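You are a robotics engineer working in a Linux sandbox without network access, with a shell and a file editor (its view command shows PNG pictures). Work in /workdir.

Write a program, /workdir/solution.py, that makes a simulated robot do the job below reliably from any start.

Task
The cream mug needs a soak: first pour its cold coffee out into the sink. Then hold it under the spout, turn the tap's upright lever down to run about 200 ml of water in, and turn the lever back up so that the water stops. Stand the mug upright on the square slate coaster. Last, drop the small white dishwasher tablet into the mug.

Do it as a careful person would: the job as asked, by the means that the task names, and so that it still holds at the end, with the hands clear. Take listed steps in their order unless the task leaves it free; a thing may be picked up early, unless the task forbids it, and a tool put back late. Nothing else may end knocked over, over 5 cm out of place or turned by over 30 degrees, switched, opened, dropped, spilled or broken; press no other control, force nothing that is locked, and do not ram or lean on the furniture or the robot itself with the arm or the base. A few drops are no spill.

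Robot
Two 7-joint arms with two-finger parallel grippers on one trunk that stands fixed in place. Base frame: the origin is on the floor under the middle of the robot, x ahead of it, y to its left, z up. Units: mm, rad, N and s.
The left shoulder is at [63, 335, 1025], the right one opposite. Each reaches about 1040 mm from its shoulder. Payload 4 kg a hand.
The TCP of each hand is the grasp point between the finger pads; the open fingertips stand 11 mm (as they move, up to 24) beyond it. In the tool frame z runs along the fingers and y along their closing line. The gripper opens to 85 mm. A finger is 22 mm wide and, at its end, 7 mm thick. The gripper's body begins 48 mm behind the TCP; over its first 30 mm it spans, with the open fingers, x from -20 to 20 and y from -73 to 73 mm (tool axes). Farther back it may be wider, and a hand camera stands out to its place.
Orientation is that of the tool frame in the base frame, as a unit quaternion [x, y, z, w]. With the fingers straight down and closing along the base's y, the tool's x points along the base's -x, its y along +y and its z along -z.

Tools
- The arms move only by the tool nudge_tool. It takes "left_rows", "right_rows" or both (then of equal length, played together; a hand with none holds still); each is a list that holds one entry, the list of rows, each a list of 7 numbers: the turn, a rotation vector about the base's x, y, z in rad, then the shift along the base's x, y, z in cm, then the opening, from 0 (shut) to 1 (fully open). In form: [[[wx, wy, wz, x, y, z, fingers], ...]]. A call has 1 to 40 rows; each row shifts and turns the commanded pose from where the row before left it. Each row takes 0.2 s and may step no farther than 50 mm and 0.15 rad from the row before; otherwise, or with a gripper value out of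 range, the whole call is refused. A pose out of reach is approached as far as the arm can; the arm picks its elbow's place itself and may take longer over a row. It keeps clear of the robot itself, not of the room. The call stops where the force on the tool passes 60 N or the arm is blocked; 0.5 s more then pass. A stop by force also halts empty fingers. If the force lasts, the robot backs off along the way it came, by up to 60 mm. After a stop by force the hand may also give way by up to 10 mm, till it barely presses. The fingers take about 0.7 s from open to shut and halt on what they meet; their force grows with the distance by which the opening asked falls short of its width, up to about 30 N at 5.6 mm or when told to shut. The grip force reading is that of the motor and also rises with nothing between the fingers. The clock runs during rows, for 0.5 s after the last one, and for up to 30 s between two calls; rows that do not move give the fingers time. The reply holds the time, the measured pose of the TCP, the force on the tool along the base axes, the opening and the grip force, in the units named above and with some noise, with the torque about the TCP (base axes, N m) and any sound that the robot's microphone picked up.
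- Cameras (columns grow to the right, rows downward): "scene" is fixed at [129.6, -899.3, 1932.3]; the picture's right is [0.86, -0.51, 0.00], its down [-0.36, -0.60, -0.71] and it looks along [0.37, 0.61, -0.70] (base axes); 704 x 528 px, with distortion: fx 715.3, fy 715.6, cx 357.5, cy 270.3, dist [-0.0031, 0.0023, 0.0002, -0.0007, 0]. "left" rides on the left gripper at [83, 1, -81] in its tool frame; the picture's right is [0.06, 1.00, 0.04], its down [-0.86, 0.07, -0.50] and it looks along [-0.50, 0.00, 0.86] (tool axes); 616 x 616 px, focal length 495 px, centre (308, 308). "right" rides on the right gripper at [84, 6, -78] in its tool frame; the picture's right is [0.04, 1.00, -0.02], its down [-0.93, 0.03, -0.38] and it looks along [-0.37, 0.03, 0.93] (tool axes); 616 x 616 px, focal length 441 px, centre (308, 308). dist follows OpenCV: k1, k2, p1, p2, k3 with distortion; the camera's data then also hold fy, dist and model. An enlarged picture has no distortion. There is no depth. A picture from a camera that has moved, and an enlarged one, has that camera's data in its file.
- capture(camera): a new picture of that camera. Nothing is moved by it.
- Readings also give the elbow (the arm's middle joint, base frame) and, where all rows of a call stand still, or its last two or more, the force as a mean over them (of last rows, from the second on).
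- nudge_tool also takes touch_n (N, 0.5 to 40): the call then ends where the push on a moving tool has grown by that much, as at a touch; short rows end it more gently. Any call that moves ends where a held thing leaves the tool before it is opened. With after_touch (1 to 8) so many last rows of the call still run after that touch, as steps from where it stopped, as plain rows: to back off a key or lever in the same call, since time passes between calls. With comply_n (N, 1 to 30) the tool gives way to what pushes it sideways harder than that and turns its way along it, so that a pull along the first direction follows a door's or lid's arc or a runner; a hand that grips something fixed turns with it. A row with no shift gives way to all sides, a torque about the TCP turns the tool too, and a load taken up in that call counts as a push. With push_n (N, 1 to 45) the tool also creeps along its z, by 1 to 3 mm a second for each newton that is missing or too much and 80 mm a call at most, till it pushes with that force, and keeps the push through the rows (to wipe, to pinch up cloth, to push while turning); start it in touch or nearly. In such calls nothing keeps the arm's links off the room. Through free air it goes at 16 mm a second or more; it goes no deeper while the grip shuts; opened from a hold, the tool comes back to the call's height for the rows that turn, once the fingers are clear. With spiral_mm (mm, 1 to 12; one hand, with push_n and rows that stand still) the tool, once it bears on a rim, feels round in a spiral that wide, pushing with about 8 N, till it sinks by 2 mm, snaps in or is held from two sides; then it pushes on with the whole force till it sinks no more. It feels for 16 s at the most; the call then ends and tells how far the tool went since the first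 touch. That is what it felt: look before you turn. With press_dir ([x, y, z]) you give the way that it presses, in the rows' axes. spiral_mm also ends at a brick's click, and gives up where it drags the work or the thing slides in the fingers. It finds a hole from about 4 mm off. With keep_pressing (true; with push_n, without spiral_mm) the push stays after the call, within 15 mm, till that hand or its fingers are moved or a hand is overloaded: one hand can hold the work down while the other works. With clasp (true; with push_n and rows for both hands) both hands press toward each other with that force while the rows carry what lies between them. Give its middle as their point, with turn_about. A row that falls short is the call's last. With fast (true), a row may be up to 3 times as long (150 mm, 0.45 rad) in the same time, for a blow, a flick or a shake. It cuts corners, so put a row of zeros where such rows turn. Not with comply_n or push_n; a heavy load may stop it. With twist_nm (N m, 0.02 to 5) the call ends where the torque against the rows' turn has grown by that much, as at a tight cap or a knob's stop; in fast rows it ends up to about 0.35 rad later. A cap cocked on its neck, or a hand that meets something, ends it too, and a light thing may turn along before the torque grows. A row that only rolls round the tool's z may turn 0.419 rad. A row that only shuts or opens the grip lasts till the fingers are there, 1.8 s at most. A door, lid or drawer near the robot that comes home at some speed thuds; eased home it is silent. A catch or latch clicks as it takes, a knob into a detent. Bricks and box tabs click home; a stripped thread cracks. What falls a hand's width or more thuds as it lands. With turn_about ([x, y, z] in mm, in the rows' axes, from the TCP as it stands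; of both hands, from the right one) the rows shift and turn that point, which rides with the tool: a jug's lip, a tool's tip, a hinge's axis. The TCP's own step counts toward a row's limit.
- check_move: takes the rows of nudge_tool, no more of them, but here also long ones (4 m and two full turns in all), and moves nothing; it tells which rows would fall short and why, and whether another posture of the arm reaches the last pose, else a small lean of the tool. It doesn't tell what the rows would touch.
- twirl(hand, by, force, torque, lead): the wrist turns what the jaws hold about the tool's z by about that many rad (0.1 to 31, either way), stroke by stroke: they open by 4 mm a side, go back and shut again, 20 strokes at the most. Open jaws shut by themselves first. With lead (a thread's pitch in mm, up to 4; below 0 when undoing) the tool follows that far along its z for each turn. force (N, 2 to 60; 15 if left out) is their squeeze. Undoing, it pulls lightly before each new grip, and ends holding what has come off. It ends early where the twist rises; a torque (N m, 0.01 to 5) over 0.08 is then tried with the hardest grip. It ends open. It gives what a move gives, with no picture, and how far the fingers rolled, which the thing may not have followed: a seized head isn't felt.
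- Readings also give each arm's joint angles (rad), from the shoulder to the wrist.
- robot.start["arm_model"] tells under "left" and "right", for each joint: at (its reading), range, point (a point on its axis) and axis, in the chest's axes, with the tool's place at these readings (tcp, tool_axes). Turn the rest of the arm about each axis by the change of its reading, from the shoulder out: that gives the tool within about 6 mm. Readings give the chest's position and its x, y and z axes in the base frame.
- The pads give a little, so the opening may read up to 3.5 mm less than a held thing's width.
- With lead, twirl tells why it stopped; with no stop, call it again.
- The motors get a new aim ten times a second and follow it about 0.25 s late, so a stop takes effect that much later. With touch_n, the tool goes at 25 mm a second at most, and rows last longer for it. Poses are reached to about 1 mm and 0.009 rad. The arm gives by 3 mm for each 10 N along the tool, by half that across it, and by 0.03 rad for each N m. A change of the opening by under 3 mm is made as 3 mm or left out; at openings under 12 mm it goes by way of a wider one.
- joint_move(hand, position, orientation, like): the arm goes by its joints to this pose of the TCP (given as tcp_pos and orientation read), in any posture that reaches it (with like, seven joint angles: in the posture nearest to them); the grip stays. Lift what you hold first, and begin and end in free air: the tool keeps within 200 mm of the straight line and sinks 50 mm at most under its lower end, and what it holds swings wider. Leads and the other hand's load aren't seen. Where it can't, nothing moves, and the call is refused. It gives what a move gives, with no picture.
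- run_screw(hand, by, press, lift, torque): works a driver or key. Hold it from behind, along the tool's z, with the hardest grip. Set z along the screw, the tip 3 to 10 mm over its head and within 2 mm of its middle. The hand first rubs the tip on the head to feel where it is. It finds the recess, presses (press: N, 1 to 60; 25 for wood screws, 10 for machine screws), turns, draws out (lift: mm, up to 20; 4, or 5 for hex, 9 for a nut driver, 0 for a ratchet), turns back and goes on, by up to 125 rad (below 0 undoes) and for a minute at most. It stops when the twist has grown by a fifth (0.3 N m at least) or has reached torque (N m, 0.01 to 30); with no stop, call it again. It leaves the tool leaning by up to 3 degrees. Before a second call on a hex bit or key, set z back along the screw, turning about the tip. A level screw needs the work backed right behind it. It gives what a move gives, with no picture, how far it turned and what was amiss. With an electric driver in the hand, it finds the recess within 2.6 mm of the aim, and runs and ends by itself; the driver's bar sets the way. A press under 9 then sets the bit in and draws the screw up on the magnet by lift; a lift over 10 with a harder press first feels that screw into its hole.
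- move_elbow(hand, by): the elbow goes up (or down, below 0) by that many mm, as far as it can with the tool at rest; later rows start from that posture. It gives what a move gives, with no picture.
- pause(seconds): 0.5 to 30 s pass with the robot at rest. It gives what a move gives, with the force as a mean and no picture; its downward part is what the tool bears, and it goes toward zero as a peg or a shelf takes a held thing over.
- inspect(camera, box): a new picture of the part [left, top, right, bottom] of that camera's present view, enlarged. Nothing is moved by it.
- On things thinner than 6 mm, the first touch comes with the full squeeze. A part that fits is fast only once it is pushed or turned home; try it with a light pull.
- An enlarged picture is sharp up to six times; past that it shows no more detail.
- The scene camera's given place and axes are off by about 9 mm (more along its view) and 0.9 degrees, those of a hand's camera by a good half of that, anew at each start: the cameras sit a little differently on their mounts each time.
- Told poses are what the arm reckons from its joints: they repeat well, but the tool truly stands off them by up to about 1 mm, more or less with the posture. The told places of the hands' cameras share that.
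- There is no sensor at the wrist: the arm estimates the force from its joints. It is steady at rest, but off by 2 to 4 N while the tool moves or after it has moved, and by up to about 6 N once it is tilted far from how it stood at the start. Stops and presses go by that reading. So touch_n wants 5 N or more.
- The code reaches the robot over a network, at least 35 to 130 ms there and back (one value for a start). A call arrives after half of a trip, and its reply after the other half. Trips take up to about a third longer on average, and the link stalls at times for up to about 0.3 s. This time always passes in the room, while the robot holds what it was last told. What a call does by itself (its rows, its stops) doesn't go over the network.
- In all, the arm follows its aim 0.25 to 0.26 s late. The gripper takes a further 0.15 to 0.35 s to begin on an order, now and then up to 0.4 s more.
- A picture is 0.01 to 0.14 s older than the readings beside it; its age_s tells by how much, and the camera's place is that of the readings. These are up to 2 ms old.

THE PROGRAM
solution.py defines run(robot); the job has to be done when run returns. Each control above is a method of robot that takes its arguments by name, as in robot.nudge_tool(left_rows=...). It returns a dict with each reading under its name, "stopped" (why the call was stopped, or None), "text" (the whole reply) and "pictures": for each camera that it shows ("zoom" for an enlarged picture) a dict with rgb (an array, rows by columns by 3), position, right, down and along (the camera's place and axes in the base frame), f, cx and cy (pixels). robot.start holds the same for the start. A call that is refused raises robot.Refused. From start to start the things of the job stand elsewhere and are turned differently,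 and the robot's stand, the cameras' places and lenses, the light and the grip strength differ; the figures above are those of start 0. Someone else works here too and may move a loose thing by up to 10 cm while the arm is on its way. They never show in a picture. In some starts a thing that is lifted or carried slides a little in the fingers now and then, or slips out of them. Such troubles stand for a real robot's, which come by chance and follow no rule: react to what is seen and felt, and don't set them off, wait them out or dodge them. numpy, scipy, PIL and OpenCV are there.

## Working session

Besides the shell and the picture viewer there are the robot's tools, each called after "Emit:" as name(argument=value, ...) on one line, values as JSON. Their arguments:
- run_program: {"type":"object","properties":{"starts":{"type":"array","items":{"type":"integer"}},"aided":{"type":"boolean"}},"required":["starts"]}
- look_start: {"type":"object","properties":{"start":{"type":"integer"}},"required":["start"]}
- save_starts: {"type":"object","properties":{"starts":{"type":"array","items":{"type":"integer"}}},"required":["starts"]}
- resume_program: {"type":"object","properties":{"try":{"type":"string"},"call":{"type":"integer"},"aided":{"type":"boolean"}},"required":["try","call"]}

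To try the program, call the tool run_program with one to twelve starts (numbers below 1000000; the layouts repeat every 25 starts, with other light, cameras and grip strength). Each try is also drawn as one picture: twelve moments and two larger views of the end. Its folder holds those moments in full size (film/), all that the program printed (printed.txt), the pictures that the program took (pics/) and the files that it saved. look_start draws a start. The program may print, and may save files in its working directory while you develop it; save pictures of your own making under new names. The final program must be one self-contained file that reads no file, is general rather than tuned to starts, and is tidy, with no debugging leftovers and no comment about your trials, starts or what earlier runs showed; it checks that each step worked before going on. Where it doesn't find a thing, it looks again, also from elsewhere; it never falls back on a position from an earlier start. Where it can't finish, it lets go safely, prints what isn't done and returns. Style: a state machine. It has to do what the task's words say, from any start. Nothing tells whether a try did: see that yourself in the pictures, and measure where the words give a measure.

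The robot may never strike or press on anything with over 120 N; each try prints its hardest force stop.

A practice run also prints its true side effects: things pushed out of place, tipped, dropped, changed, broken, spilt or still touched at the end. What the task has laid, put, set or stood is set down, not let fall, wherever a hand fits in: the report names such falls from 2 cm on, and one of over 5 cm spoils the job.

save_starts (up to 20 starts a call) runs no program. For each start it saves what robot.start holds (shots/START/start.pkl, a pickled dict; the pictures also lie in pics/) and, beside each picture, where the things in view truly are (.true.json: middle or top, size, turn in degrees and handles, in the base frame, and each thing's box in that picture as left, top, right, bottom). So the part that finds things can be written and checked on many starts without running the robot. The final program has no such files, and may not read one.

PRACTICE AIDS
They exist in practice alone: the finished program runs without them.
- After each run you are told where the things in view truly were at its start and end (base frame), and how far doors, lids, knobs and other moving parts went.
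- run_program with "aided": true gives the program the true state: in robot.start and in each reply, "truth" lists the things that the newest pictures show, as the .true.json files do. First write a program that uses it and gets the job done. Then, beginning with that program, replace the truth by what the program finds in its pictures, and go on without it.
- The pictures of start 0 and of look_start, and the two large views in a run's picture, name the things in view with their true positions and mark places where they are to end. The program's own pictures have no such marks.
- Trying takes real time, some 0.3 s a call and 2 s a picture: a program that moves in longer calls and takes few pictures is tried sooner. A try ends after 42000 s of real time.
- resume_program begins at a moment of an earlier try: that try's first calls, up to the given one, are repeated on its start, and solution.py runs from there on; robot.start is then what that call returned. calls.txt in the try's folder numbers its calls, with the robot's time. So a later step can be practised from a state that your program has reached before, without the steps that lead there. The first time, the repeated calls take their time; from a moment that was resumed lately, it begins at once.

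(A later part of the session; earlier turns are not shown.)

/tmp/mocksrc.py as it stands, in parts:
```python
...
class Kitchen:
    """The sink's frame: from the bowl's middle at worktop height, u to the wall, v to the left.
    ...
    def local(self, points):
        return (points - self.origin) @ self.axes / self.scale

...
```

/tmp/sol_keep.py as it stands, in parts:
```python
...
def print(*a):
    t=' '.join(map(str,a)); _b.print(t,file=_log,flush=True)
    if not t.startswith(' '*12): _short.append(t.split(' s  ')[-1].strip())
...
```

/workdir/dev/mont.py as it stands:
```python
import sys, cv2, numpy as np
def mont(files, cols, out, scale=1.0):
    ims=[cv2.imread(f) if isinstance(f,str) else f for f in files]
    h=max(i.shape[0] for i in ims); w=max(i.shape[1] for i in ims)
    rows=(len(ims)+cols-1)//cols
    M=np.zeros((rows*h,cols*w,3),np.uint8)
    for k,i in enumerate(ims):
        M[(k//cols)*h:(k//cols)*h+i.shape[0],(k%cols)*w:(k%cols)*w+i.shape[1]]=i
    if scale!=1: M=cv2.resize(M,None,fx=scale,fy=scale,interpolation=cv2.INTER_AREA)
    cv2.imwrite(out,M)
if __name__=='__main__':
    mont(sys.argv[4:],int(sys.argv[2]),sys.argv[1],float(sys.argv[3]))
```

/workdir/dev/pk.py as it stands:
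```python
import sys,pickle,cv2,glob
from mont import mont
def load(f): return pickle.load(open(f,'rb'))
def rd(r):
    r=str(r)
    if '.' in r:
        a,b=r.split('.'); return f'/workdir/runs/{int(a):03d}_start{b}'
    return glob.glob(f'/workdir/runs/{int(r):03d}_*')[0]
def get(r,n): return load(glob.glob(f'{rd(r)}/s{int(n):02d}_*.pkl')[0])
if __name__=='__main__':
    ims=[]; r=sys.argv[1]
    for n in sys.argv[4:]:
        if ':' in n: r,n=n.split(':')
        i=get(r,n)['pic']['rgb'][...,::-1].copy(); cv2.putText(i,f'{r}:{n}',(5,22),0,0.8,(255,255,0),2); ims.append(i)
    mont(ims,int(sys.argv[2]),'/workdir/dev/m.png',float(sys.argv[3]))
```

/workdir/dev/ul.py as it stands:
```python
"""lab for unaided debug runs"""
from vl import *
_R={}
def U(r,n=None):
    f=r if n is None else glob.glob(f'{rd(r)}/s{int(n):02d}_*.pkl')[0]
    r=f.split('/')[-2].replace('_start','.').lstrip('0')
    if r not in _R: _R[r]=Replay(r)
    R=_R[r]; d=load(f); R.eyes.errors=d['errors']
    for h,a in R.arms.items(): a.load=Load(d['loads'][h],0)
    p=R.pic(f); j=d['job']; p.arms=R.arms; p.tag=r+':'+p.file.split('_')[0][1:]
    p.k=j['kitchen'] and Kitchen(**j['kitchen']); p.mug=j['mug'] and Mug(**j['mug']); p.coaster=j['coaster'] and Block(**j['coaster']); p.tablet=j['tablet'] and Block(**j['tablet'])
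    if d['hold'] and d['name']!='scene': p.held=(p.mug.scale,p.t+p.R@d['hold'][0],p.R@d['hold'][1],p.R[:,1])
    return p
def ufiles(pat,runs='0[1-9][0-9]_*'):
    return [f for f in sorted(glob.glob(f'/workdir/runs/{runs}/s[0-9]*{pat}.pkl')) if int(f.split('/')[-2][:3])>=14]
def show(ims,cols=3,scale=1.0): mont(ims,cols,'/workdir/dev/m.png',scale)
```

```bash
cd /workdir/dev; ls ../runs/022_start116/s*.pkl | xargs -n1 basename | sed -n 36,56p | tr '\n' ' '; cat > a6.py <<'E'
from ul import *
ims=[]
for f in sorted(glob.glob(rd('22.116')+'/s[0-9]*.pkl'))[37:54]:
    d=load(f); s=d['state']; k=Kitchen(**d['job']['kitchen']); print(os.path.basename(f),s['time_s'],k.local(np.array(s['left_tcp_pos'])),s['left_opening'],s['left_wrist_force'],s['left_gripper_force'])
E
python3 a6.py; python3 pk.py 22.116 3 0.65 40 42 43 45 46 50
```

```text
s36_left_pick_mug-watch_hold.pkl s37_left_pick_mug-watch_hold.pkl s38_left_pick_mug-watch_hold.pkl s39_left_carry_mug-watch_hold.pkl s40_scene_set_down-notice_moves.pkl s41_left_set_down-stand_mug-notice_moves.pkl s42_scene_set_down-stand_mug-notice_moves.pkl s43_scene_set_down-notice_moves.pkl s44_left_set_down-stand_mug-notice_moves.pkl s45_scene_set_down-stand_mug-notice_moves.pkl s46_scene_set_down-notice_moves.pkl s47_left_set_down-stand_mug-notice_moves.pkl s48_scene_set_down-stand_mug-notice_moves.pkl s49_left_set_down-stand_mug-watch_hold.pkl s50_left_carry_mug-watch_hold.pkl s51_scene_set_down-notice_moves.pkl s52_left_set_down-stand_mug-notice_moves.pkl s53_scene_set_down-stand_mug-notice_moves.pkl s54_left_set_down-stand_mug-watch_hold.pkl s55_left_set_down-see_mug.pkl s56_left_pick_mug-see_mug.pkl s38_left_pick_mug-watch_hold.pkl 310.5 [ 44.7  -0.3 -62.1] 76.8 [0.7, 1.4, -4.0] 81.3
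s39_left_carry_mug-watch_hold.pkl 310.5 [ 44.7  -0.3 -62.1] 76.8 [0.7, 1.4, -4.0] 81.3
s40_scene_set_down-notice_moves.pkl 310.5 [ 44.7  -0.3 -62.1] 76.8 [0.7, 1.4, -4.0] 81.3
s41_left_set_down-stand_mug-notice_moves.pkl 325.1 [  17.4 -359.3  122.4] 78.0 [-1.0, 2.5, 10.8] 84.1
s42_scene_set_down-stand_mug-notice_moves.pkl 325.1 [  17.4 -359.3  122.4] 78.0 [-1.0, 2.5, 10.8] 84.1
s43_scene_set_down-notice_moves.pkl 325.1 [  17.4 -359.3  122.4] 78.0 [-1.0, 2.5, 10.8] 84.1
s44_left_set_down-stand_mug-notice_moves.pkl 337.3 [-243.4 -400.4  113.5] 78.0 [0.7, 3.0, 20.2] 83.4
s45_scene_set_down-stand_mug-notice_moves.pkl 337.3 [-243.4 -400.4  113.5] 78.0 [0.7, 3.0, 20.2] 83.4
s46_scene_set_down-notice_moves.pkl 337.3 [-243.4 -400.4  113.5] 78.0 [0.7, 3.0, 20.2] 83.4
s47_left_set_down-stand_mug-notice_moves.pkl 342.3 [-243.3 -468.1  113.5] 78.0 [-1.6, 5.4, 24.6] 83.5
s48_scene_set_down-stand_mug-notice_moves.pkl 342.3 [-243.3 -468.1  113.5] 78.0 [-1.6, 5.4, 24.6] 83.5
s49_left_set_down-stand_mug-watch_hold.pkl 342.3 [-243.3 -468.1  113.5] 78.0 [-1.6, 5.4, 24.6] 83.5
s50_left_carry_mug-watch_hold.pkl 345.4 [-243.5 -470.3  114.4] 78.0 [2.1, 2.4, 7.9] 84.3
s51_scene_set_down-notice_moves.pkl 345.4 [-243.5 -470.3  114.4] 78.0 [2.1, 2.4, 7.9] 84.3
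s52_left_set_down-stand_mug-notice_moves.pkl 348.8 [-247.7 -469.6  136.2] 78.0 [-0.1, 1.5, -4.4] 83.8
s53_scene_set_down-stand_mug-notice_moves.pkl 348.8 [-247.7 -469.6  136.2] 78.0 [-0.1, 1.5, -4.4] 83.8
s54_left_set_down-stand_mug-watch_hold.pkl 348.8 [-247.7 -469.6  136.2] 78.0 [-0.1, 1.5, -4.4] 83.8
```

View /workdir/dev/m.png

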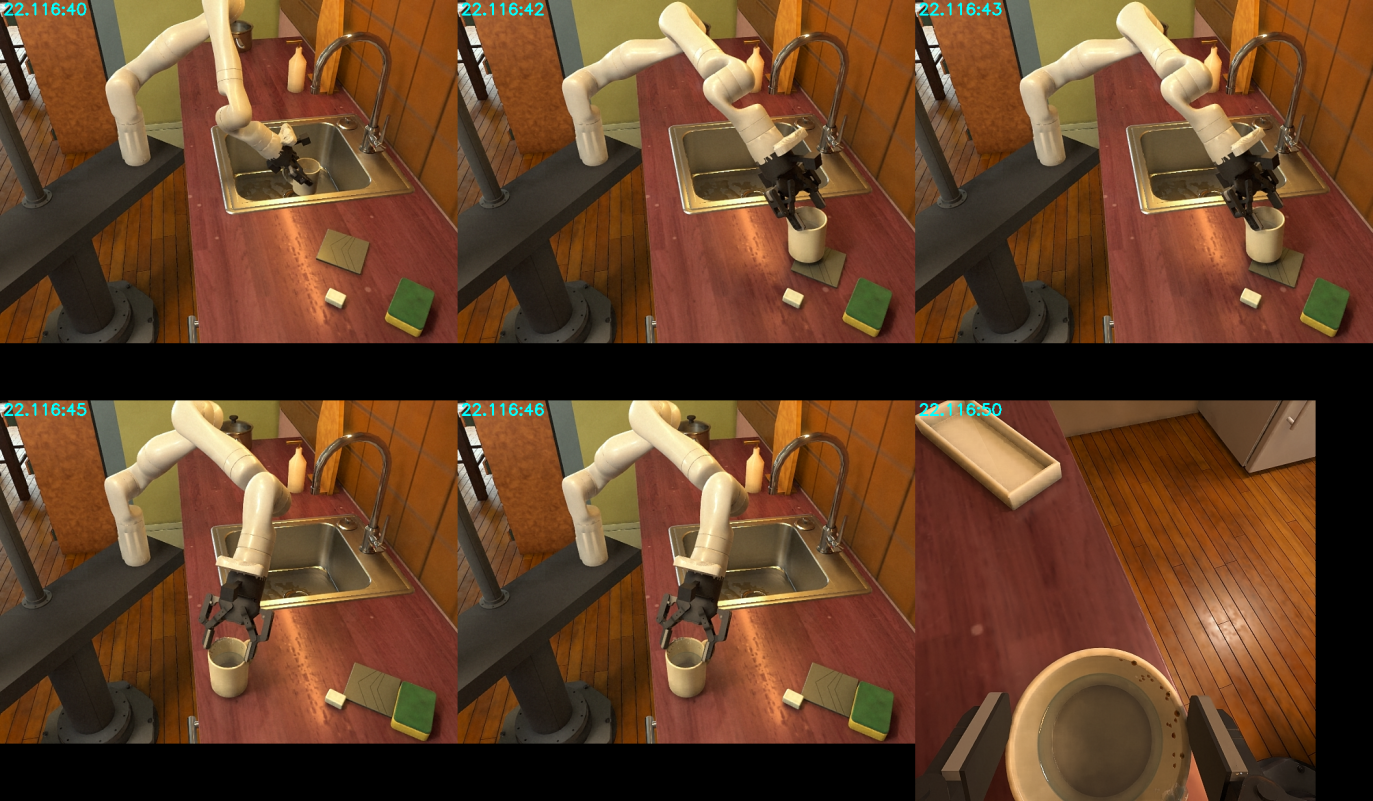

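```bash
cd /workdir/runs; grep  "swing\|flow\|holds\|inside" 022_start115/log.txt | sed -n '/holds 0/,/holds 221/p' | cut -c1-110; for r in 020_start112 022_start116; do grep  "swing\|flow\|holds" $r/log.txt | cut -c1-90; done; grep -h "flow" 02[02]*/log.txt | tr -s ' ' | tr '\n' ';'; grep -h "lever turn" 02[02]*/log.txt | awk '{print $4}' | tr '\n' ' '
```

```text
          the mug holds 0 ml
               . inside 0.85 0.58 [ 0.1 -0.1  0.3] [ 0.5 -0.1] 20 0.05
            swing t 173.3 aim 11.0 angle 4.6 F [29.8  6.9  2.2] w 12.5
            swing t 174.5 aim 21.4 angle 13.4 F [33.   6.7  2.8] w 11.5
               . inside 0.8 0.68 [-0.4  0.1 -0.1] [-0.1 -0.1] 0 -0.27
               . inside 0.8 0.6 [ 1.1  0.  -0.1] [-0.3  2.5] 32 0.23
               . inside 0.82 0.55 [-0.4  0.1 -0. ] [-0.2 -1.1] 80 0.23
               . inside 0.82 0.63 [-0.3  0.2  0.1] [-0.2 -0.6] 149 0.22
            swing t 184.3 aim -7.0 angle -0.2 F [-51.4 -16.8   2.4] w 11.5
            swing t 185.4 aim -2.9 angle -0.1 F [-21.6  -7.6   1.8] w 11.5
            flow 84 swept 2.425
               . inside 0.84 0.72 [ 0.1 -0.3 -0. ] [-0.1 -0.2] 221 0.16
          the mug holds 221 ml
            swing t 161.9 aim 11.0 angle 5.9 F [18.1  4.6  0.2] w 13.3
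            swing t 163.1 aim 20.1 angle 14.2 F [18.1  3.2  1. ] w 11.9
            swing t 168.4 aim -4.9 angle 3.5 F [-27.2 -11.7  -1.3] w 11.6
            swing t 169.4 aim -7.9 angle 1.1 F [-29.2 -12.4  -0.1] w 11.6
            swing t 170.1 aim -10.7 angle -0.2 F [-32.6 -11.8  -0.8] w 11.6
            swing t 171.1 aim -4.4 angle -0.1 F [-14.1  -5.7  -1.1] w 11.6
            flow 90 swept 1.479
          the mug holds 163 ml
            swing t 201.8 aim 11.0 angle 6.2 F [19.5  5.7  0. ] w 13.3
            swing t 202.6 aim 10.8 angle 6.2 F [17.2  5.4 -0.2] w 11.9
            swing t 204.8 aim -3.6 angle 3.8 F [-26.9  -7.4   0.1] w 11.6
            swing t 205.5 aim -6.6 angle 1.5 F [-28.5  -8.8   1.3] w 11.6
            swing t 206.3 aim -9.6 angle -0.2 F [-32.2  -8.2   2.6] w 11.6
            swing t 207.3 aim -4.0 angle -0.2 F [-12.9  -2.9   1.9] w 11.6
            flow 111 swept 0.349
          the mug holds 188 ml
            swing t 198.4 aim 11.0 angle 6.3 F [20.3 -6.7  1.8] w 12.0
            swing t 199.4 aim 19.7 angle 13.2 F [24.8 -9.2  3.2] w 11.5
            swing t 205.5 aim -5.5 angle 5.2 F [-37.6   9.    4. ] w 11.2
            swing t 206.2 aim -8.5 angle 3.0 F [-40.5   9.4   4.9] w 11.2
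            swing t 207.0 aim -11.5 angle 1.2 F [-42.2   8.    6.2] w 11.2
            swing t 207.7 aim -13.5 angle 0.4 F [-42.9   6.4   6.3] w 11.2
            swing t 208.5 aim -14.8 angle -0.1 F [-43.2   5.1   6.3] w 11.2
            swing t 209.4 aim -6.0 angle 0.0 F [-17.5  -0.5   5.3] w 11.2
            flow 90 swept 1.518
          the mug holds 157 ml
            swing t 256.6 aim 11.0 angle 6.3 F [21.2 -5.7  0.8] w 12.0
            swing t 257.4 aim 10.7 angle 6.2 F [19.7 -4.9  0.6] w 11.5
            swing t 260.3 aim -3.5 angle 3.0 F [-23.3   3.6   2.1] w 11.2
            swing t 261.0 aim -6.5 angle 1.9 F [-30.9   5.5   2.7] w 11.2
            swing t 261.8 aim -9.5 angle 0.9 F [-34.    5.4   2.9] w 11.2
            swing t 262.5 aim -12.1 angle -0.4 F [-38.9   6.7   3.6] w 11.2
            swing t 263.5 aim -5.0 angle -0.4 F [-9.2 -3.1  3.3] w 11.2
            flow 103 swept 0.428
          the mug holds 196 ml
 flow 104 swept 1.968; flow 91 swept 2.209; flow 90 swept 1.464; flow 105 swept 0.450; flow 94 swept 2.149; flow 90 swept 1.483; flow 104 swept 0.456; flow 90 swept 1.479; flow 111 swept 0.349; flow 84 swept 2.425; flow 90 swept 1.518; flow 103 swept 0.428; flow 94 swept 2.169; flow 97 swept 2.088; flow 96 swept 2.127; flow 99 swept 2.062;-0.1 -0.1 0.1 0.0 0.6 0.2 0.1 0.1 -0.1 0.2 0.6 0.1 0.3 0.0 0.6 0.2 
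```

```bash
cd /workdir/dev && wc -l p*.py && cat p5_job.py
```

```text
   231 p1_base.py
   422 p2_arm.py
    48 p3_stub.py
   700 p3_vision.py
   235 p4_plan.py
   867 p5_job.py
     0 p6_stub.py
    25 p7_debug.py
    26 p8_vdebug.py
    15 pk.py
  2569 total
# ------------------------------------------------------------------------------------- the tap

WATER_ML, WATER_LEAST, WATER_MOST = 200.0, 182.0, 232.0


class Lever:
    """The tap's lever in a hand's grip. Logs its angle over time, since the flow goes with the angle."""
    ROW_S, DELAY_S, STEP = 0.2, 0.25, 5 * DEG

    def __init__(self, arm, kitchen, viewpoint, view, earlier):
        """`earlier` is the grip before this one, if that may have left the tap open."""
        self.arm, self.kitchen, self.viewpoint = arm, kitchen, viewpoint
        self.upright_view = earlier.upright_view if earlier else view
        self.drag, self.regrips = (earlier.drag, earlier.regrips + 1) if earlier else (0.0, 0)
        self.idle_force = arm.reading("wrist_force")
        self.grip = self.aimed = arm.pose
        self.aim = self.lag = 0.0
        self.log, self.is_held = [], False

    def seize(self, angle):
        """Shuts the fingers on the rod, which leans by this angle, and gives way to any side load."""
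        width = self.arm.set_opening(0)
        across = self.arm.axes[:, 1]
        load = (self.arm.reading("wrist_force") - self.idle_force) @ across
        if abs(load) > 6:
            self.arm.send([np.append(np.zeros(3), 0.015 * load * across)] + [np.zeros(6)])
        self.aimed = self.arm.pose
        self.grip = self.aimed - (lever_pose(self.kitchen, self.aimed, angle, 0.0) - self.aimed)
        self.grip[5], self.aim = 0.0, angle
        self.is_held = 6 < width < 19

    @property
    def angle(self):
        """The lean that has the rod midway between the pads, wherever it has slid along them."""
        angles = np.arange(-5, 45, 0.05) * DEG
        spoke = self.kitchen.point(Kitchen.LEVER_GRIP) - self.kitchen.point(Kitchen.LEVER_PIVOT)
        shifts = Rotation.from_rotvec(np.outer(angles, -self.kitchen.axes[:, 1])).apply(spoke) - spoke
        return angles[np.argmin(np.abs((self.grip[:3] + shifts - self.arm.tcp) @ self.arm.axes[:, 1]))]

    @property
    def force(self):
        return abs((self.arm.reading("wrist_force") - self.idle_force) @ self.kitchen.axes[:, 0])

    def swing(self, aim):
        """Carries the aim round the pivot; the arm gives under the load, so the lever lags behind."""
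        before = self.angle
        aims = np.linspace(self.aim, aim, int(np.ceil(abs(aim - self.aim) / self.STEP + 1e-6)) + 1)

        def angles():
            return np.maximum(np.clip(before, aims - self.lag, aims + self.lag), 0)

        poses = np.array([lever_pose(self.kitchen, self.grip, *pair) for pair in zip(aims, angles())])[1:]
        stopped = self.arm.follow([poses], aim=self.aimed)
        if stopped:
            self.aim, self.aimed = self.angle, self.arm.pose
            raise Setback(f"the lever hand stopped: {stopped}")
        self.aim, self.aimed = aim, poses[-1]
        if aim > before + 2 * DEG:
            self.lag, self.drag = np.clip(aim - self.angle, 0, 10 * DEG), self.force
        times = self.arm.link.clock - 0.5 + self.DELAY_S - self.ROW_S * np.arange(len(aims))[::-1]
        self.log += list(zip(times, angles()))

    def swept(self, until):
        """The lever's angle summed over time, in rad s."""
        times, angles = np.array(self.log + [(max(until, self.log[-1][0]), self.log[-1][1])]).T
        return np.sum(np.diff(times) * (angles[1:] + angles[:-1]) / 2)

    def closing_sweep(self):
        """What a closing that begins now will add to that sum."""
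        speed = self.STEP / self.ROW_S
        return self.angle * (0.1 + self.DELAY_S + (self.aim - self.angle + self.lag + self.angle / 2) / speed)

    def open(self, angle):
        if not self.log:
            self.swing(11 * DEG)
        self.swing(angle + self.lag)

    def press_home(self):
        """Pushes the lever on in ever smaller steps, until it is upright or stalls at its stop."""
        upright = -2 * DEG if self.regrips else 0.0     # a lever that was gripped leaning is less well known
        for _ in range(14):
            before, spare = self.angle, 56 - norm(self.arm.reading("wrist_force"))
            if before < upright or (spare < 4 and before < DEG):
                return
            step = min(0.8 * max(before, 0) + np.clip(spare / 12, 0.4, 2) * DEG, 3 * DEG)
            self.swing(self.aim - step)
            if self.angle < DEG and before - self.angle < 0.1 * step and self.force > max(self.drag + 20, 34):
                return

    def shut(self):
        """Turns the lever up against its stop. A part of the push stays, so that nothing draws it back."""
        for _ in range(2):
            with suppress(Setback):     # a stop by force may back the hand off, and the lever with it
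                self.swing(min(self.aim, DEG - self.lag))
                self.press_home()
                return self.swing(self.aim + 0.6 * (self.angle - self.aim))
            self.lag = 0.0

    def let_go(self):
        self.arm.set_opening(LEVER_OPENING)
        self.is_held = False
        self.arm.run(self.arm.straight([self.viewpoint], (18.0, 0.1)), aim=self.aimed)


# ------------------------------------------------------------------------------------- the job

@dataclass
class Hold:
    """The mug in a hand: the plan's grip, and where the mug was last seen in the tool frame."""
    arm: Arm
    grip: int
    turn: int
    planned_pitch: float
    handle: float       # its azimuth from the hand's
    rim: np.ndarray
    axis: np.ndarray
    doubts: int = 0     # how often setting it down was broken off
    setbacks: int = 0

    @property
    def pitch(self):
        """The hand's pitch that has the mug upright."""
        return np.arctan2(-self.axis[2], self.axis[0])

    def corrected(self, pose):
        """The pose that has the mug where the planned pose would have had it."""
        rim = pose[:3] + rim_offset(pose[3], self.planned_pitch)
        pose = make_pose(rim, pose[3], self.pitch)
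        return moved(pose, -tool_axes(pose) @ self.rim)

    @property
    def is_poor(self):
        rim = tool_axes(make_pose(np.zeros(3), 0.0, self.pitch)) @ self.rim
        return rim[2] < 12 or rim[0] > 15 or abs(self.pitch - self.planned_pitch) > 14 * DEG


class State(Enum):
    SURVEY = auto()
    PICK_MUG = auto()
    CARRY_MUG = auto()
    POUR = auto()
    FILL = auto()
    FILL_STANDING = auto()
    SET_DOWN = auto()
    CHECK_MUG = auto()
    PICK_TABLET = auto()
    DROP_TABLET = auto()
    RECOVER = auto()
    DONE = auto()


class Job:
    """Each state is a method of that name, which does its step, checks it and returns the next state."""
    MOST_STEPS, MOST_SETBACKS = 90, 12
    # Sets of stations to look at the worktop from: u, v, distance, pitch, and azimuth from u, in degrees.
    SEARCHES = (((-10, -360, 480, 40, 15), (-170, -340, 450, 55, 0), (-80, -560, 480, 45, -30)),
                ((90, -400, 400, 35, -20), (-150, -560, 400, 55, 20), (-110, -300, 400, 45, -45)),
                ((0, 0, 420, 45, 0), (-100, 380, 480, 45, 0)))

    def __init__(self, robot):
        self.link = Link(robot)
        self.arms = {hand: Arm(self.link, hand) for hand in HANDS}
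        self.eyes = Eyes(self.link, self.arms)
        self.kitchen = self.mug = self.coaster = self.tablet = None
        self.clutter = []
        self.surveyed, self.setbacks = False, 0
        self.is_cramped = False             # no way was found lately, so paths may pass closer to things
        self.parked = set()
        self.plan = self.hold = self.lever = None
        self.shunned = []                   # grips with which the arm got nowhere
        self.tablet_hold = None             # the arm, and the tablet's middle in its tool frame
        self.contents, self.water = Contents.SLOPS, 0.0
        self.flow = 90.0                    # ml/s for each rad of the lever, until it is measured
        self.tap_hand = None                # the hand that opened the tap, until it is seen shut
        self.on_coaster = self.tablet_dropped = self.tablet_in = False

    def run(self):
        state = State.SURVEY
        try:
            for _ in range(self.MOST_STEPS):
                if state is State.DONE or self.setbacks > self.MOST_SETBACKS:
                    break
                print(f"{self.link.clock:6.1f} s  {state.name}")
                try:
                    state = getattr(self, state.name.lower())()
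                except Setback as setback:
                    print(f"          {setback}")
                    state, self.setbacks = State.RECOVER, self.setbacks + setback.weight
                    self.is_cramped = isinstance(setback, NoWay)
        finally:
            self.finish()

    # Moving about

    def other(self, arm):
        return self.arms[HANDS[1 - HANDS.index(arm.name)]]

    def obstacles(self, arm=None, without=()):
        loose = [self.mug if self.hold is None else None,
                 None if self.tablet_hold or self.tablet_dropped else self.tablet]
        posts = [post for thing in loose if thing and not any(thing is x for x in without) for post in thing.posts()]
        return Obstacles(self.kitchen, self.clutter + posts, arm and self.other(arm).present_balls(),
                         Obstacles.margin / (2 if self.is_cramped else 1))

    def park_pose(self, arm):
        bearing = arm.side * np.clip(arm.side * self.kitchen.yaw + 50 * DEG, 25 * DEG, 90 * DEG)
        place = arm.shoulder + 400 * heading(bearing)
        return make_pose((place[0], place[1], self.kitchen.top + 330), bearing, 80 * DEG)

    def park(self, arm):
        if arm.name in self.parked:
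            return
        pose, bearing = self.park_pose(arm), arm.bearing(arm.tcp)
        # Failing that pose, any other will do that is high and near the shoulder: there the joints may swing freely.
        goals = [pose] + [make_pose(np.append((arm.shoulder + radius * heading(bearing))[:2], pose[2]), arm.pose[3], pitch)
                          for radius in (430, 520, 600) for pitch in (arm.pose[4], 50 * DEG, 25 * DEG)]
        paths = (arm.route(goal, self.obstacles(arm), thorough=thorough) for goal in goals for thorough in (False, True))
        path = next((path for path in paths if path is not None), None)
        if path is None:
            arm.raise_elbow(10)
            raise NoWay(f"no clear way back for the {arm.name} arm")
        arm.run(path)
        if not arm.unwind(pose):
            self.straighten(arm, arm.tcp)
            arm.unwind(pose)
        self.parked.add(arm.name)

    def holds_mug(self, arm):
        return self.hold is not None and self.hold.arm is arm

    def straighten(self, arm, toward):
        """Unwinds the joints where the hand is in line with the forearm, so that a held mug stays upright."""
        pitch, most_tilt = (self.hold.pitch, 16 * DEG) if self.holds_mug(arm) else (10 * DEG, np.pi)
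        for bearing, lean in itertools.product((arm.bearing(toward), self.park_pose(arm)[3]), (0.25, -0.3)):
            pose = arm.straight_wrist_pose(bearing, pitch, lean)
            if self.obstacles(arm).gap(arm.planned_balls(pose, load=arm.load)) > 50:
                path = arm.route(pose, self.obstacles(arm), pace=Arm.SMOOTH, thorough=True)
                if path is not None:
                    self.parked.discard(arm.name)
                    arm.run(path)
                    arm.raise_elbow(8)
                    arm.unwind(pose, most_tilt)
                    return
        if arm.reading("elbow")[2] > self.kitchen.top + 260:        # a lower elbow may free a joint from its stop
            arm.move_elbow(arm.elbow_room(-70))

    def prepare(self, arm, goal, attempt):
        """Readies the arm for a way to the goal; later attempts begin from other, unwound postures."""
        if attempt == 1 and not self.holds_mug(arm):
            self.park(arm)
        elif attempt:
            self.straighten(arm, arm.tcp if attempt == 1 else goal)
        arm.raise_elbow(10 if attempt else 70)

    def travel(self, options, aim, alone=True):
        """Takes the first of the options (arm, goal, poses to follow it, tag) with a clear way; returns its tag."""
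        options = list(options)
        for attempt in range(3):
            prepared = set()
            for rank, (arm, goal, then, tag) in enumerate(options if attempt else options[:4]):
                if arm not in prepared:
                    prepared.add(arm)
                    if alone:
                        self.park(self.other(arm))
                    self.prepare(arm, goal, attempt)
                pace, reserve = Arm.SMOOTH if arm.grip == 0 else Arm.BRISK, 0.2 if attempt else 0.5
                path = arm.route(goal, self.obstacles(arm), then, pace, False, reserve)
                if path is None and rank % 5 == 0:
                    path = arm.route(goal, self.obstacles(arm), then, pace, True, reserve)
                if path is not None:
                    self.parked.discard(arm.name)
                    self.is_cramped = False
                    arm.run(path)
                    arm.raise_elbow(70)
                    if not then or arm.can_go_on([], then, self.obstacles(arm)):
                        return tag
        raise NoWay(f"found no clear way {aim}")

    def look_at(self, target, distance, pitch, azimuth=None, hands=HANDS, opening=FULL_OPENING):
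        """A picture of the target by the camera of whichever free hand gets the better view."""
        options = [(cost + 0.3 * (hand in self.parked), self.arms[hand], pose) for hand in hands
                   for cost, pose in views(self.arms[hand], self.eyes.mounts[hand], target, distance, pitch,
                                           self.obstacles(), azimuth)]
        options.sort(key=lambda option: option[0])
        arm = self.travel(((arm, pose, (), arm) for _, arm, pose in options), "to a viewpoint")
        arm.open_to(opening)
        return self.eyes.snap(arm.name)

    def scan(self, stations):
        """Pictures of the worktop from as many of these stations as can be reached."""
        pictures = []
        for u, v, distance, pitch, turn in stations:
            with suppress(NoWay):
                target, azimuth = self.kitchen.point((u, v, 0)), self.kitchen.yaw + turn * DEG
                pictures.append(self.look_at(target, distance, pitch * DEG, azimuth))
        return pictures

    def see(self, find, pictures, near=None):
        """Finds a thing close to its last place, else anywhere in these pictures; or None."""
        bodies = post_bodies([(top, 0.8 * radius) for top, radius in self.clutter], self.kitchen)
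        if find is not find_mug and self.mug and not self.hold:
            bodies += mug_bodies(self.mug)
        pictures = [picture.without(bodies) for picture in pictures]
        return (near and find(pictures, self.kitchen, near)) or find(pictures, self.kitchen)
< truncated lines 317-586 >

    def gauge_standing_mug(self):
        picture = self.look_at(self.mug.rim, 330, 35 * DEG)
        self.mug = self.locate(find_mug, "mug", [picture], self.mug)
        return look_into_standing(picture, self.mug).volume

    def is_under_spout(self):
        return self.mug is not None and norm((self.mug.foot - self.kitchen.point(Kitchen.OUTLET))[:2]) < 20

    def fill_standing(self):
        levers = [(cost, self.arms[hand], grip) for hand in HANDS for grip, cost in zip(*self.plan.levers[hand])]
        if not levers:
            raise Setback("neither hand reaches the lever")
        arm = min(levers, key=lambda lever: lever[0])[1]
        print("          the hands can't reach spout and lever at once, so the mug stands under the spout")
        self.take_lever(arm, self.plan.levers[arm.name][0][:12], True)
        # No camera watches the water here, so a first part tells the flow for the rest.
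        before, swept = self.water, self.run_water(min(WATER_ML, self.water + 130), watched=False)
        self.leave_lever()
        self.judge_water(self.gauge_standing_mug(), self.flow * swept)
        if self.water > before + 60:
            self.flow = np.clip((self.water - before) / swept, 45, 250)
        return State.FILL_STANDING if self.contents is Contents.NOTHING and self.is_under_spout() else State.PICK_MUG

    def stand_mug(self, puts, wary=False):
        """Stands the held mug on the first of these (spot, azimuth) that it gets to; returns that spot.

        If wary it looks once more from there, and returns None if things have been moved.
        """
        hold, arm = self.hold, self.hold.arm

        def options():
            for spot, azimuth in puts:
                pose = mug_grip(self.mug, self.plan.spots[spot], azimuth, hold.planned_pitch)
                down = hold.corrected(pose)
                above = moved(down, LIFT * UP)
                yield arm, arm.drawn_in(above, arm.load.mass), (above, down, moved(down, back=STAND_OFF)), (spot, pose)

        spot, pose = self.travel(options(), "to stand the mug down")
        if wary and spot != MugPlan.BOWL and self.notice_moves(arm.name, "scene"):
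            print("          things are not where they were seen before")
            return None
        self.watch_hold()
        down = hold.corrected(pose)
        if arm.overload(down, arm.load.mass) > 0:
            arm.brace(self.kitchen.top + 150)
        arm.go(moved(down, 24 * UP), pace=Arm.SLOW)
        self.lower_mug(self.plan.spots[spot][2], pose[3] + hold.handle, 14 if spot == MugPlan.BOWL else 6)
        return spot

    def lower_mug(self, level, handle, doubt):
        """Lowers the mug until it touches, at about this level, and lets it go."""
        hold, arm = self.hold, self.hold.arm
        height = self.mug.rim[2] - self.mug.foot[2]
        down = moved(arm.pose, (level + height - (arm.tcp + arm.axes @ hold.rim)[2]) * UP)
        if arm.tcp[2] > down[2] + doubt + 5:
            arm.go(moved(down, (doubt + 3) * UP), pace=Arm.SLOW)
        arm.follow(arm.straight([moved(down, -doubt * UP)], (1.6, 0.03)), touch_n=7)
        self.mug = replace(self.mug, foot=np.append((arm.tcp + arm.axes @ hold.rim)[:2], level), handle=handle)
        self.let_mug_go()
        self.withdraw(arm)

    def let_mug_go(self):
        arm, self.hold = self.hold.arm, None
        arm.load = NO_LOAD
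        arm.set_opening(FULL_OPENING)

    def set_down(self):
        hold, arm = self.hold, self.hold.arm
        self.park(self.other(arm))
        self.notice_moves("scene")
        self.plan = MugPlan(self.arms, self.mug, self.coaster, self.obstacles())
        puts = self.plan.puts(self.contents, hold.grip, hold.turn, leeway=1 + self.setbacks)
        spot = self.stand_mug(puts or self.plan.refuges(hold.grip, hold.turn), wary=hold.doubts < 3)
        if spot is None:
            hold.doubts += 1
            return State.SET_DOWN
        if spot == MugPlan.COASTER:
            return State.CHECK_MUG
        self.mug = self.see_mug(arm.name)
        return State.FILL_STANDING if spot == MugPlan.BOWL and self.is_under_spout() else State.PICK_MUG

    def check_mug(self):
        """Sees that the mug stands on the coaster and, once the tablet is dropped, that it lies inside."""
        picture = self.look_at((self.mug.foot + self.mug.rim) / 2, 270, (50 + 10 * (self.setbacks % 3)) * DEG)
        before, self.mug = self.mug, self.grounded(self.locate(find_mug, "mug", [picture], self.mug))
        if not self.on_coaster or norm(self.mug.foot - before.foot) > 5:
            self.coaster = self.locate(find_coaster, "coaster", [picture], self.coaster)
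        self.on_coaster = norm((self.mug.foot - self.coaster.top)[:2]) < 12
        volume = look_into_standing(picture, self.mug).volume
        if not self.tablet_dropped:
            self.water = volume or self.water
        elif not self.tablet_in:
            self.tablet_in = holds_tablet(picture, self.mug) or (volume or 0) > self.water + 16
            if not self.tablet_in:
                self.tablet = self.locate(find_tablet, "tablet")
                self.tablet_dropped = False
        if not self.on_coaster:
            return State.PICK_MUG
        return State.DONE if self.tablet_in else State.PICK_TABLET

    def tablet_drops(self, arm, middle):
        """(cost, pose) that have the held tablet in the mug's mouth, best first."""
        turn, pitch, height = combinations(np.arange(-60, 61, 20) * DEG, np.arange(5, 86, 10) * DEG, (-8, 4, 14, 26))
        poses = make_pose(self.mug.rim + height[:, None] * UP, arm.bearing(self.mug.rim) + turn, pitch)
        poses = moved(poses, -tool_axes(poses) @ middle)
        costs = np.max([arm.strain(p, self.obstacles(), 45.0) for p in (poses, moved(poses, 35 * UP))], 0)
        costs = np.where(height > 26 - 36 * pitch, costs + height / 30, np.inf)
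        return [(costs[i], poses[i]) for i, in best(costs, 10)]

    def tablet_picks(self, tablet, hands=HANDS):
        """(cost, arm, grip, width), best first; a hand that can't take it on to the mug comes last."""
        grips, widths = tablet_grips(tablet)
        obstacles, picks = self.obstacles(without=[self.tablet]), []
        obstacles.posts += [(top - 3 * UP, radius) for top, radius in self.coaster.posts()]
        for arm in (self.arms[hand] for hand in hands):
            onward = min((cost for cost, _ in self.tablet_drops(arm, np.array([0, 0, 18.0]))), default=10.0)
            costs = np.max([arm.strain(p, obstacles, 62.0) for p in (
                grips, moved(grips, back=STAND_OFF), moved(grips, LIFT * UP))], 0)
            costs += onward + 0.5 * np.cos(grips[:, 4]) + widths / 60
            picks += [(costs[i], arm, grips[i], widths[i]) for i, in best(costs, 6)]
        return sorted(picks, key=lambda pick: pick[0])

    def pick_tablet(self):
        self.tablet = self.tablet or self.locate(find_tablet, "tablet")

        def options():
            for _, arm, grip, _ in self.tablet_picks(self.tablet):
                near = moved(grip, back=STAND_OFF)
                yield arm, self.hover_pose(arm, near), (near, grip, moved(grip, LIFT * UP)), (arm, grip)

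        arm, grip = self.travel(options(), "to the tablet")
        arm.open_to(FULL_OPENING)
        planned, hover = self.tablet, arm.pose
        for close in (False, True):
            self.tablet = self.see(find_tablet, [self.eyes.snap(arm.name)], self.tablet)
            if not self.tablet or norm((self.tablet.top - planned.top)[:2]) > 14:
                print("          the tablet is not where it was seen before")
                if close:
                    arm.go(hover)
                return State.PICK_TABLET
            grips, widths = tablet_grips(self.tablet)
            same = np.argmin(np.abs(wrap(grips[:, 3:5] - grip[3:5])).sum(1))
            grip, width = grips[same], widths[same]
            if close:
                arm.set_opening(width + 24)
            arm.go(moved(grip, back=24 if close else STAND_OFF))
        if arm.feel(grip, 8):
            if norm(arm.tcp - grip[:3]) > 7:
                raise Setback("the hand met something on its way round the tablet")
            arm.go(moved(arm.pose, 3 * UP))
        held = arm.set_opening(0)
        if abs(held - width) > 6:
            raise Setback(f"the fingers shut to {held:.0f} mm, which is not the tablet's width")
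        self.tablet_hold = arm, (self.tablet.top - UP * self.tablet.size[2] / 2 - arm.tcp) @ arm.axes
        arm.load = Load(np.array([[*self.tablet_hold[1], 22.0]]), 0.0)
        arm.go(moved(grip, LIFT * UP), pace=Arm.SLOW)
        return State.DROP_TABLET

    def has_tablet(self):
        return self.tablet_hold[0].grip == 0 and self.tablet_hold[0].opening > 9

    def let_tablet_go(self, gap):
        arm, self.tablet_hold = self.tablet_hold[0], None
        arm.load = NO_LOAD
        arm.set_opening(arm.opening + gap)

    def lay_tablet(self, spots):
        """Lays the held tablet on the first of these spots that the hand gets to."""
        arm, middle = self.tablet_hold
        poses = [make_pose(spot + UP * self.tablet.size[2] / 2, arm.bearing(spot), arm.pose[4]) for spot in spots]
        poses = [moved(pose, -tool_axes(pose) @ middle) for pose in poses]
        azimuth = arm.pose[3]
        spot, pose = self.travel(((arm, moved(pose, LIFT * UP), (pose,), (spot, pose))
                                  for spot, pose in zip(spots, poses)), "to lay the tablet down")
        arm.feel(pose, 7)
        self.let_tablet_go(20)
        self.tablet = replace(self.tablet, top=spot + UP * self.tablet.size[2], yaw=self.tablet.yaw + pose[3] - azimuth)
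        self.withdraw(arm)
        arm.set_opening(FULL_OPENING)

    def drop_tablet(self):
        arm, middle = self.tablet_hold
        if not self.has_tablet():
            raise Setback("the tablet has left the fingers")
        drops = self.tablet_drops(arm, middle)
        if not drops:
            # Out of this hand's reach: hand it over by way of a spot that is near both shoulders.
            spots = MugPlan.free_spots(self.mug, self.coaster, self.obstacles())
            self.lay_tablet(sorted(spots, key=lambda spot: max(norm(spot - a.shoulder) for a in self.arms.values())))
            return State.PICK_TABLET
        pose = self.travel(((arm, moved(pose, 35 * UP), (pose,), pose) for _, pose in drops), "over the mug")
        if not self.has_tablet():
            raise Setback("the tablet has left the fingers")
        mug = self.see_mug(arm.name, "scene")
        if mug and norm((mug.foot - self.mug.foot)[:2]) > 10:
            print("          the mug is not where it was seen before")
            self.mug = mug
            return State.DROP_TABLET
        if arm.feel(pose, 7) and self.has_tablet():
            raise Setback("the hand met something over the mug")
        self.let_tablet_go(9)
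        self.tablet_dropped = True
        arm.go(moved(pose, 35 * UP), pace=Arm.SLOW)
        arm.set_opening(FULL_OPENING)
        return State.CHECK_MUG

    def secure_tap(self):
        """Shuts the tap if it may be running."""
        if self.tap_hand and not self.lever.is_held:
            obstacles = self.obstacles(self.tap_hand)
            self.take_lever(self.tap_hand, lever_grips(self.tap_hand, obstacles)[0][:12], self.hold is None)
        if self.lever and self.lever.is_held:
            try:
                self.lever.shut()
            finally:
                self.leave_lever()

    def free_hands(self):
        """Forgets what has left the fingers, and draws the empty hands back and opens them."""
        if self.hold and not self.has_mug():
            self.let_mug_go()
            self.mug = None
        if self.tablet_hold and not self.has_tablet():
            self.tablet_dropped = norm((self.tablet_hold[0].tcp - self.mug.rim)[:2]) < 70
            self.let_tablet_go(20)
            self.tablet = None
        busy = [self.hold and self.hold.arm, self.tablet_hold and self.tablet_hold[0]]
        for arm in self.arms.values():
            if arm not in busy and arm.name not in self.parked:
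                if arm.grip == 0:
                    arm.set_opening(arm.opening + 20)
                if arm.tcp[2] < self.kitchen.top + 160:
                    self.withdraw(arm)
                self.park(arm)
            if arm not in busy:
                arm.open_to(FULL_OPENING)

    def recover_hold(self):
        """Rights the held mug; if the arm doesn't get away with it, stands it back to take it in another way."""
        hold, arm = self.hold, self.hold.arm
        hold.setbacks += 1
        if abs(arm.pose[5]) > 0.01:
            arm.go(moved(arm.pose, roll=-arm.pose[5]))
        if hold.setbacks < 2 or norm((arm.tcp + arm.axes @ hold.rim - self.mug.foot)[:2]) > 20:
            return State.CARRY_MUG
        self.shunned.append(hold.grip)
        self.lower_mug(self.mug.foot[2], arm.pose[3] + hold.handle, 14)
        return State.PICK_MUG

    def recover(self):
        if not self.surveyed:
            return State.SURVEY
        self.secure_tap()
        self.free_hands()
        if self.hold:
            return self.recover_hold()
        if self.tablet_hold:
            return State.DROP_TABLET
        self.mug = self.mug or self.locate(find_mug, "mug")
        if self.contents is Contents.WATER and self.mug.foot[2] > self.kitchen.top - 50:
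            return State.CHECK_MUG
        if self.contents is Contents.NOTHING and self.is_under_spout():
            self.judge_water(self.gauge_standing_mug())
        return State.FILL_STANDING if self.contents is Contents.NOTHING and self.is_under_spout() else State.PICK_MUG

    def put_all_down(self):
        if self.hold:
            self.stand_mug(self.plan.refuges(self.hold.grip, self.hold.turn))
        if self.tablet_hold:
            spots = MugPlan.free_spots(self.mug, self.coaster, self.obstacles())
            self.lay_tablet(sorted(spots, key=lambda spot: norm(spot - self.tablet_hold[0].tcp)))

    def finish(self):
        """Leaves the tap shut and the hands empty and clear, and says what isn't done."""
        if self.surveyed:
            for step in (self.secure_tap, self.free_hands, self.put_all_down, self.free_hands):
                try:
                    step()
                except Setback as setback:
                    print(f"          {setback}")
        undone = [step for step, done in (
            ("pouring the mug out", self.contents is not Contents.SLOPS),
            ("running the water in", self.contents is Contents.WATER),
            ("shutting the tap", self.tap_hand is None),
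            ("standing the mug on the coaster", self.on_coaster),
            ("dropping the tablet in", self.tablet_in),
            ("clearing the hands", len(self.parked) == len(HANDS))) if not done]
        print("Not done: " + "; ".join(undone) if undone else "The job is done.")


def run(robot):
    Job(robot).run()
```

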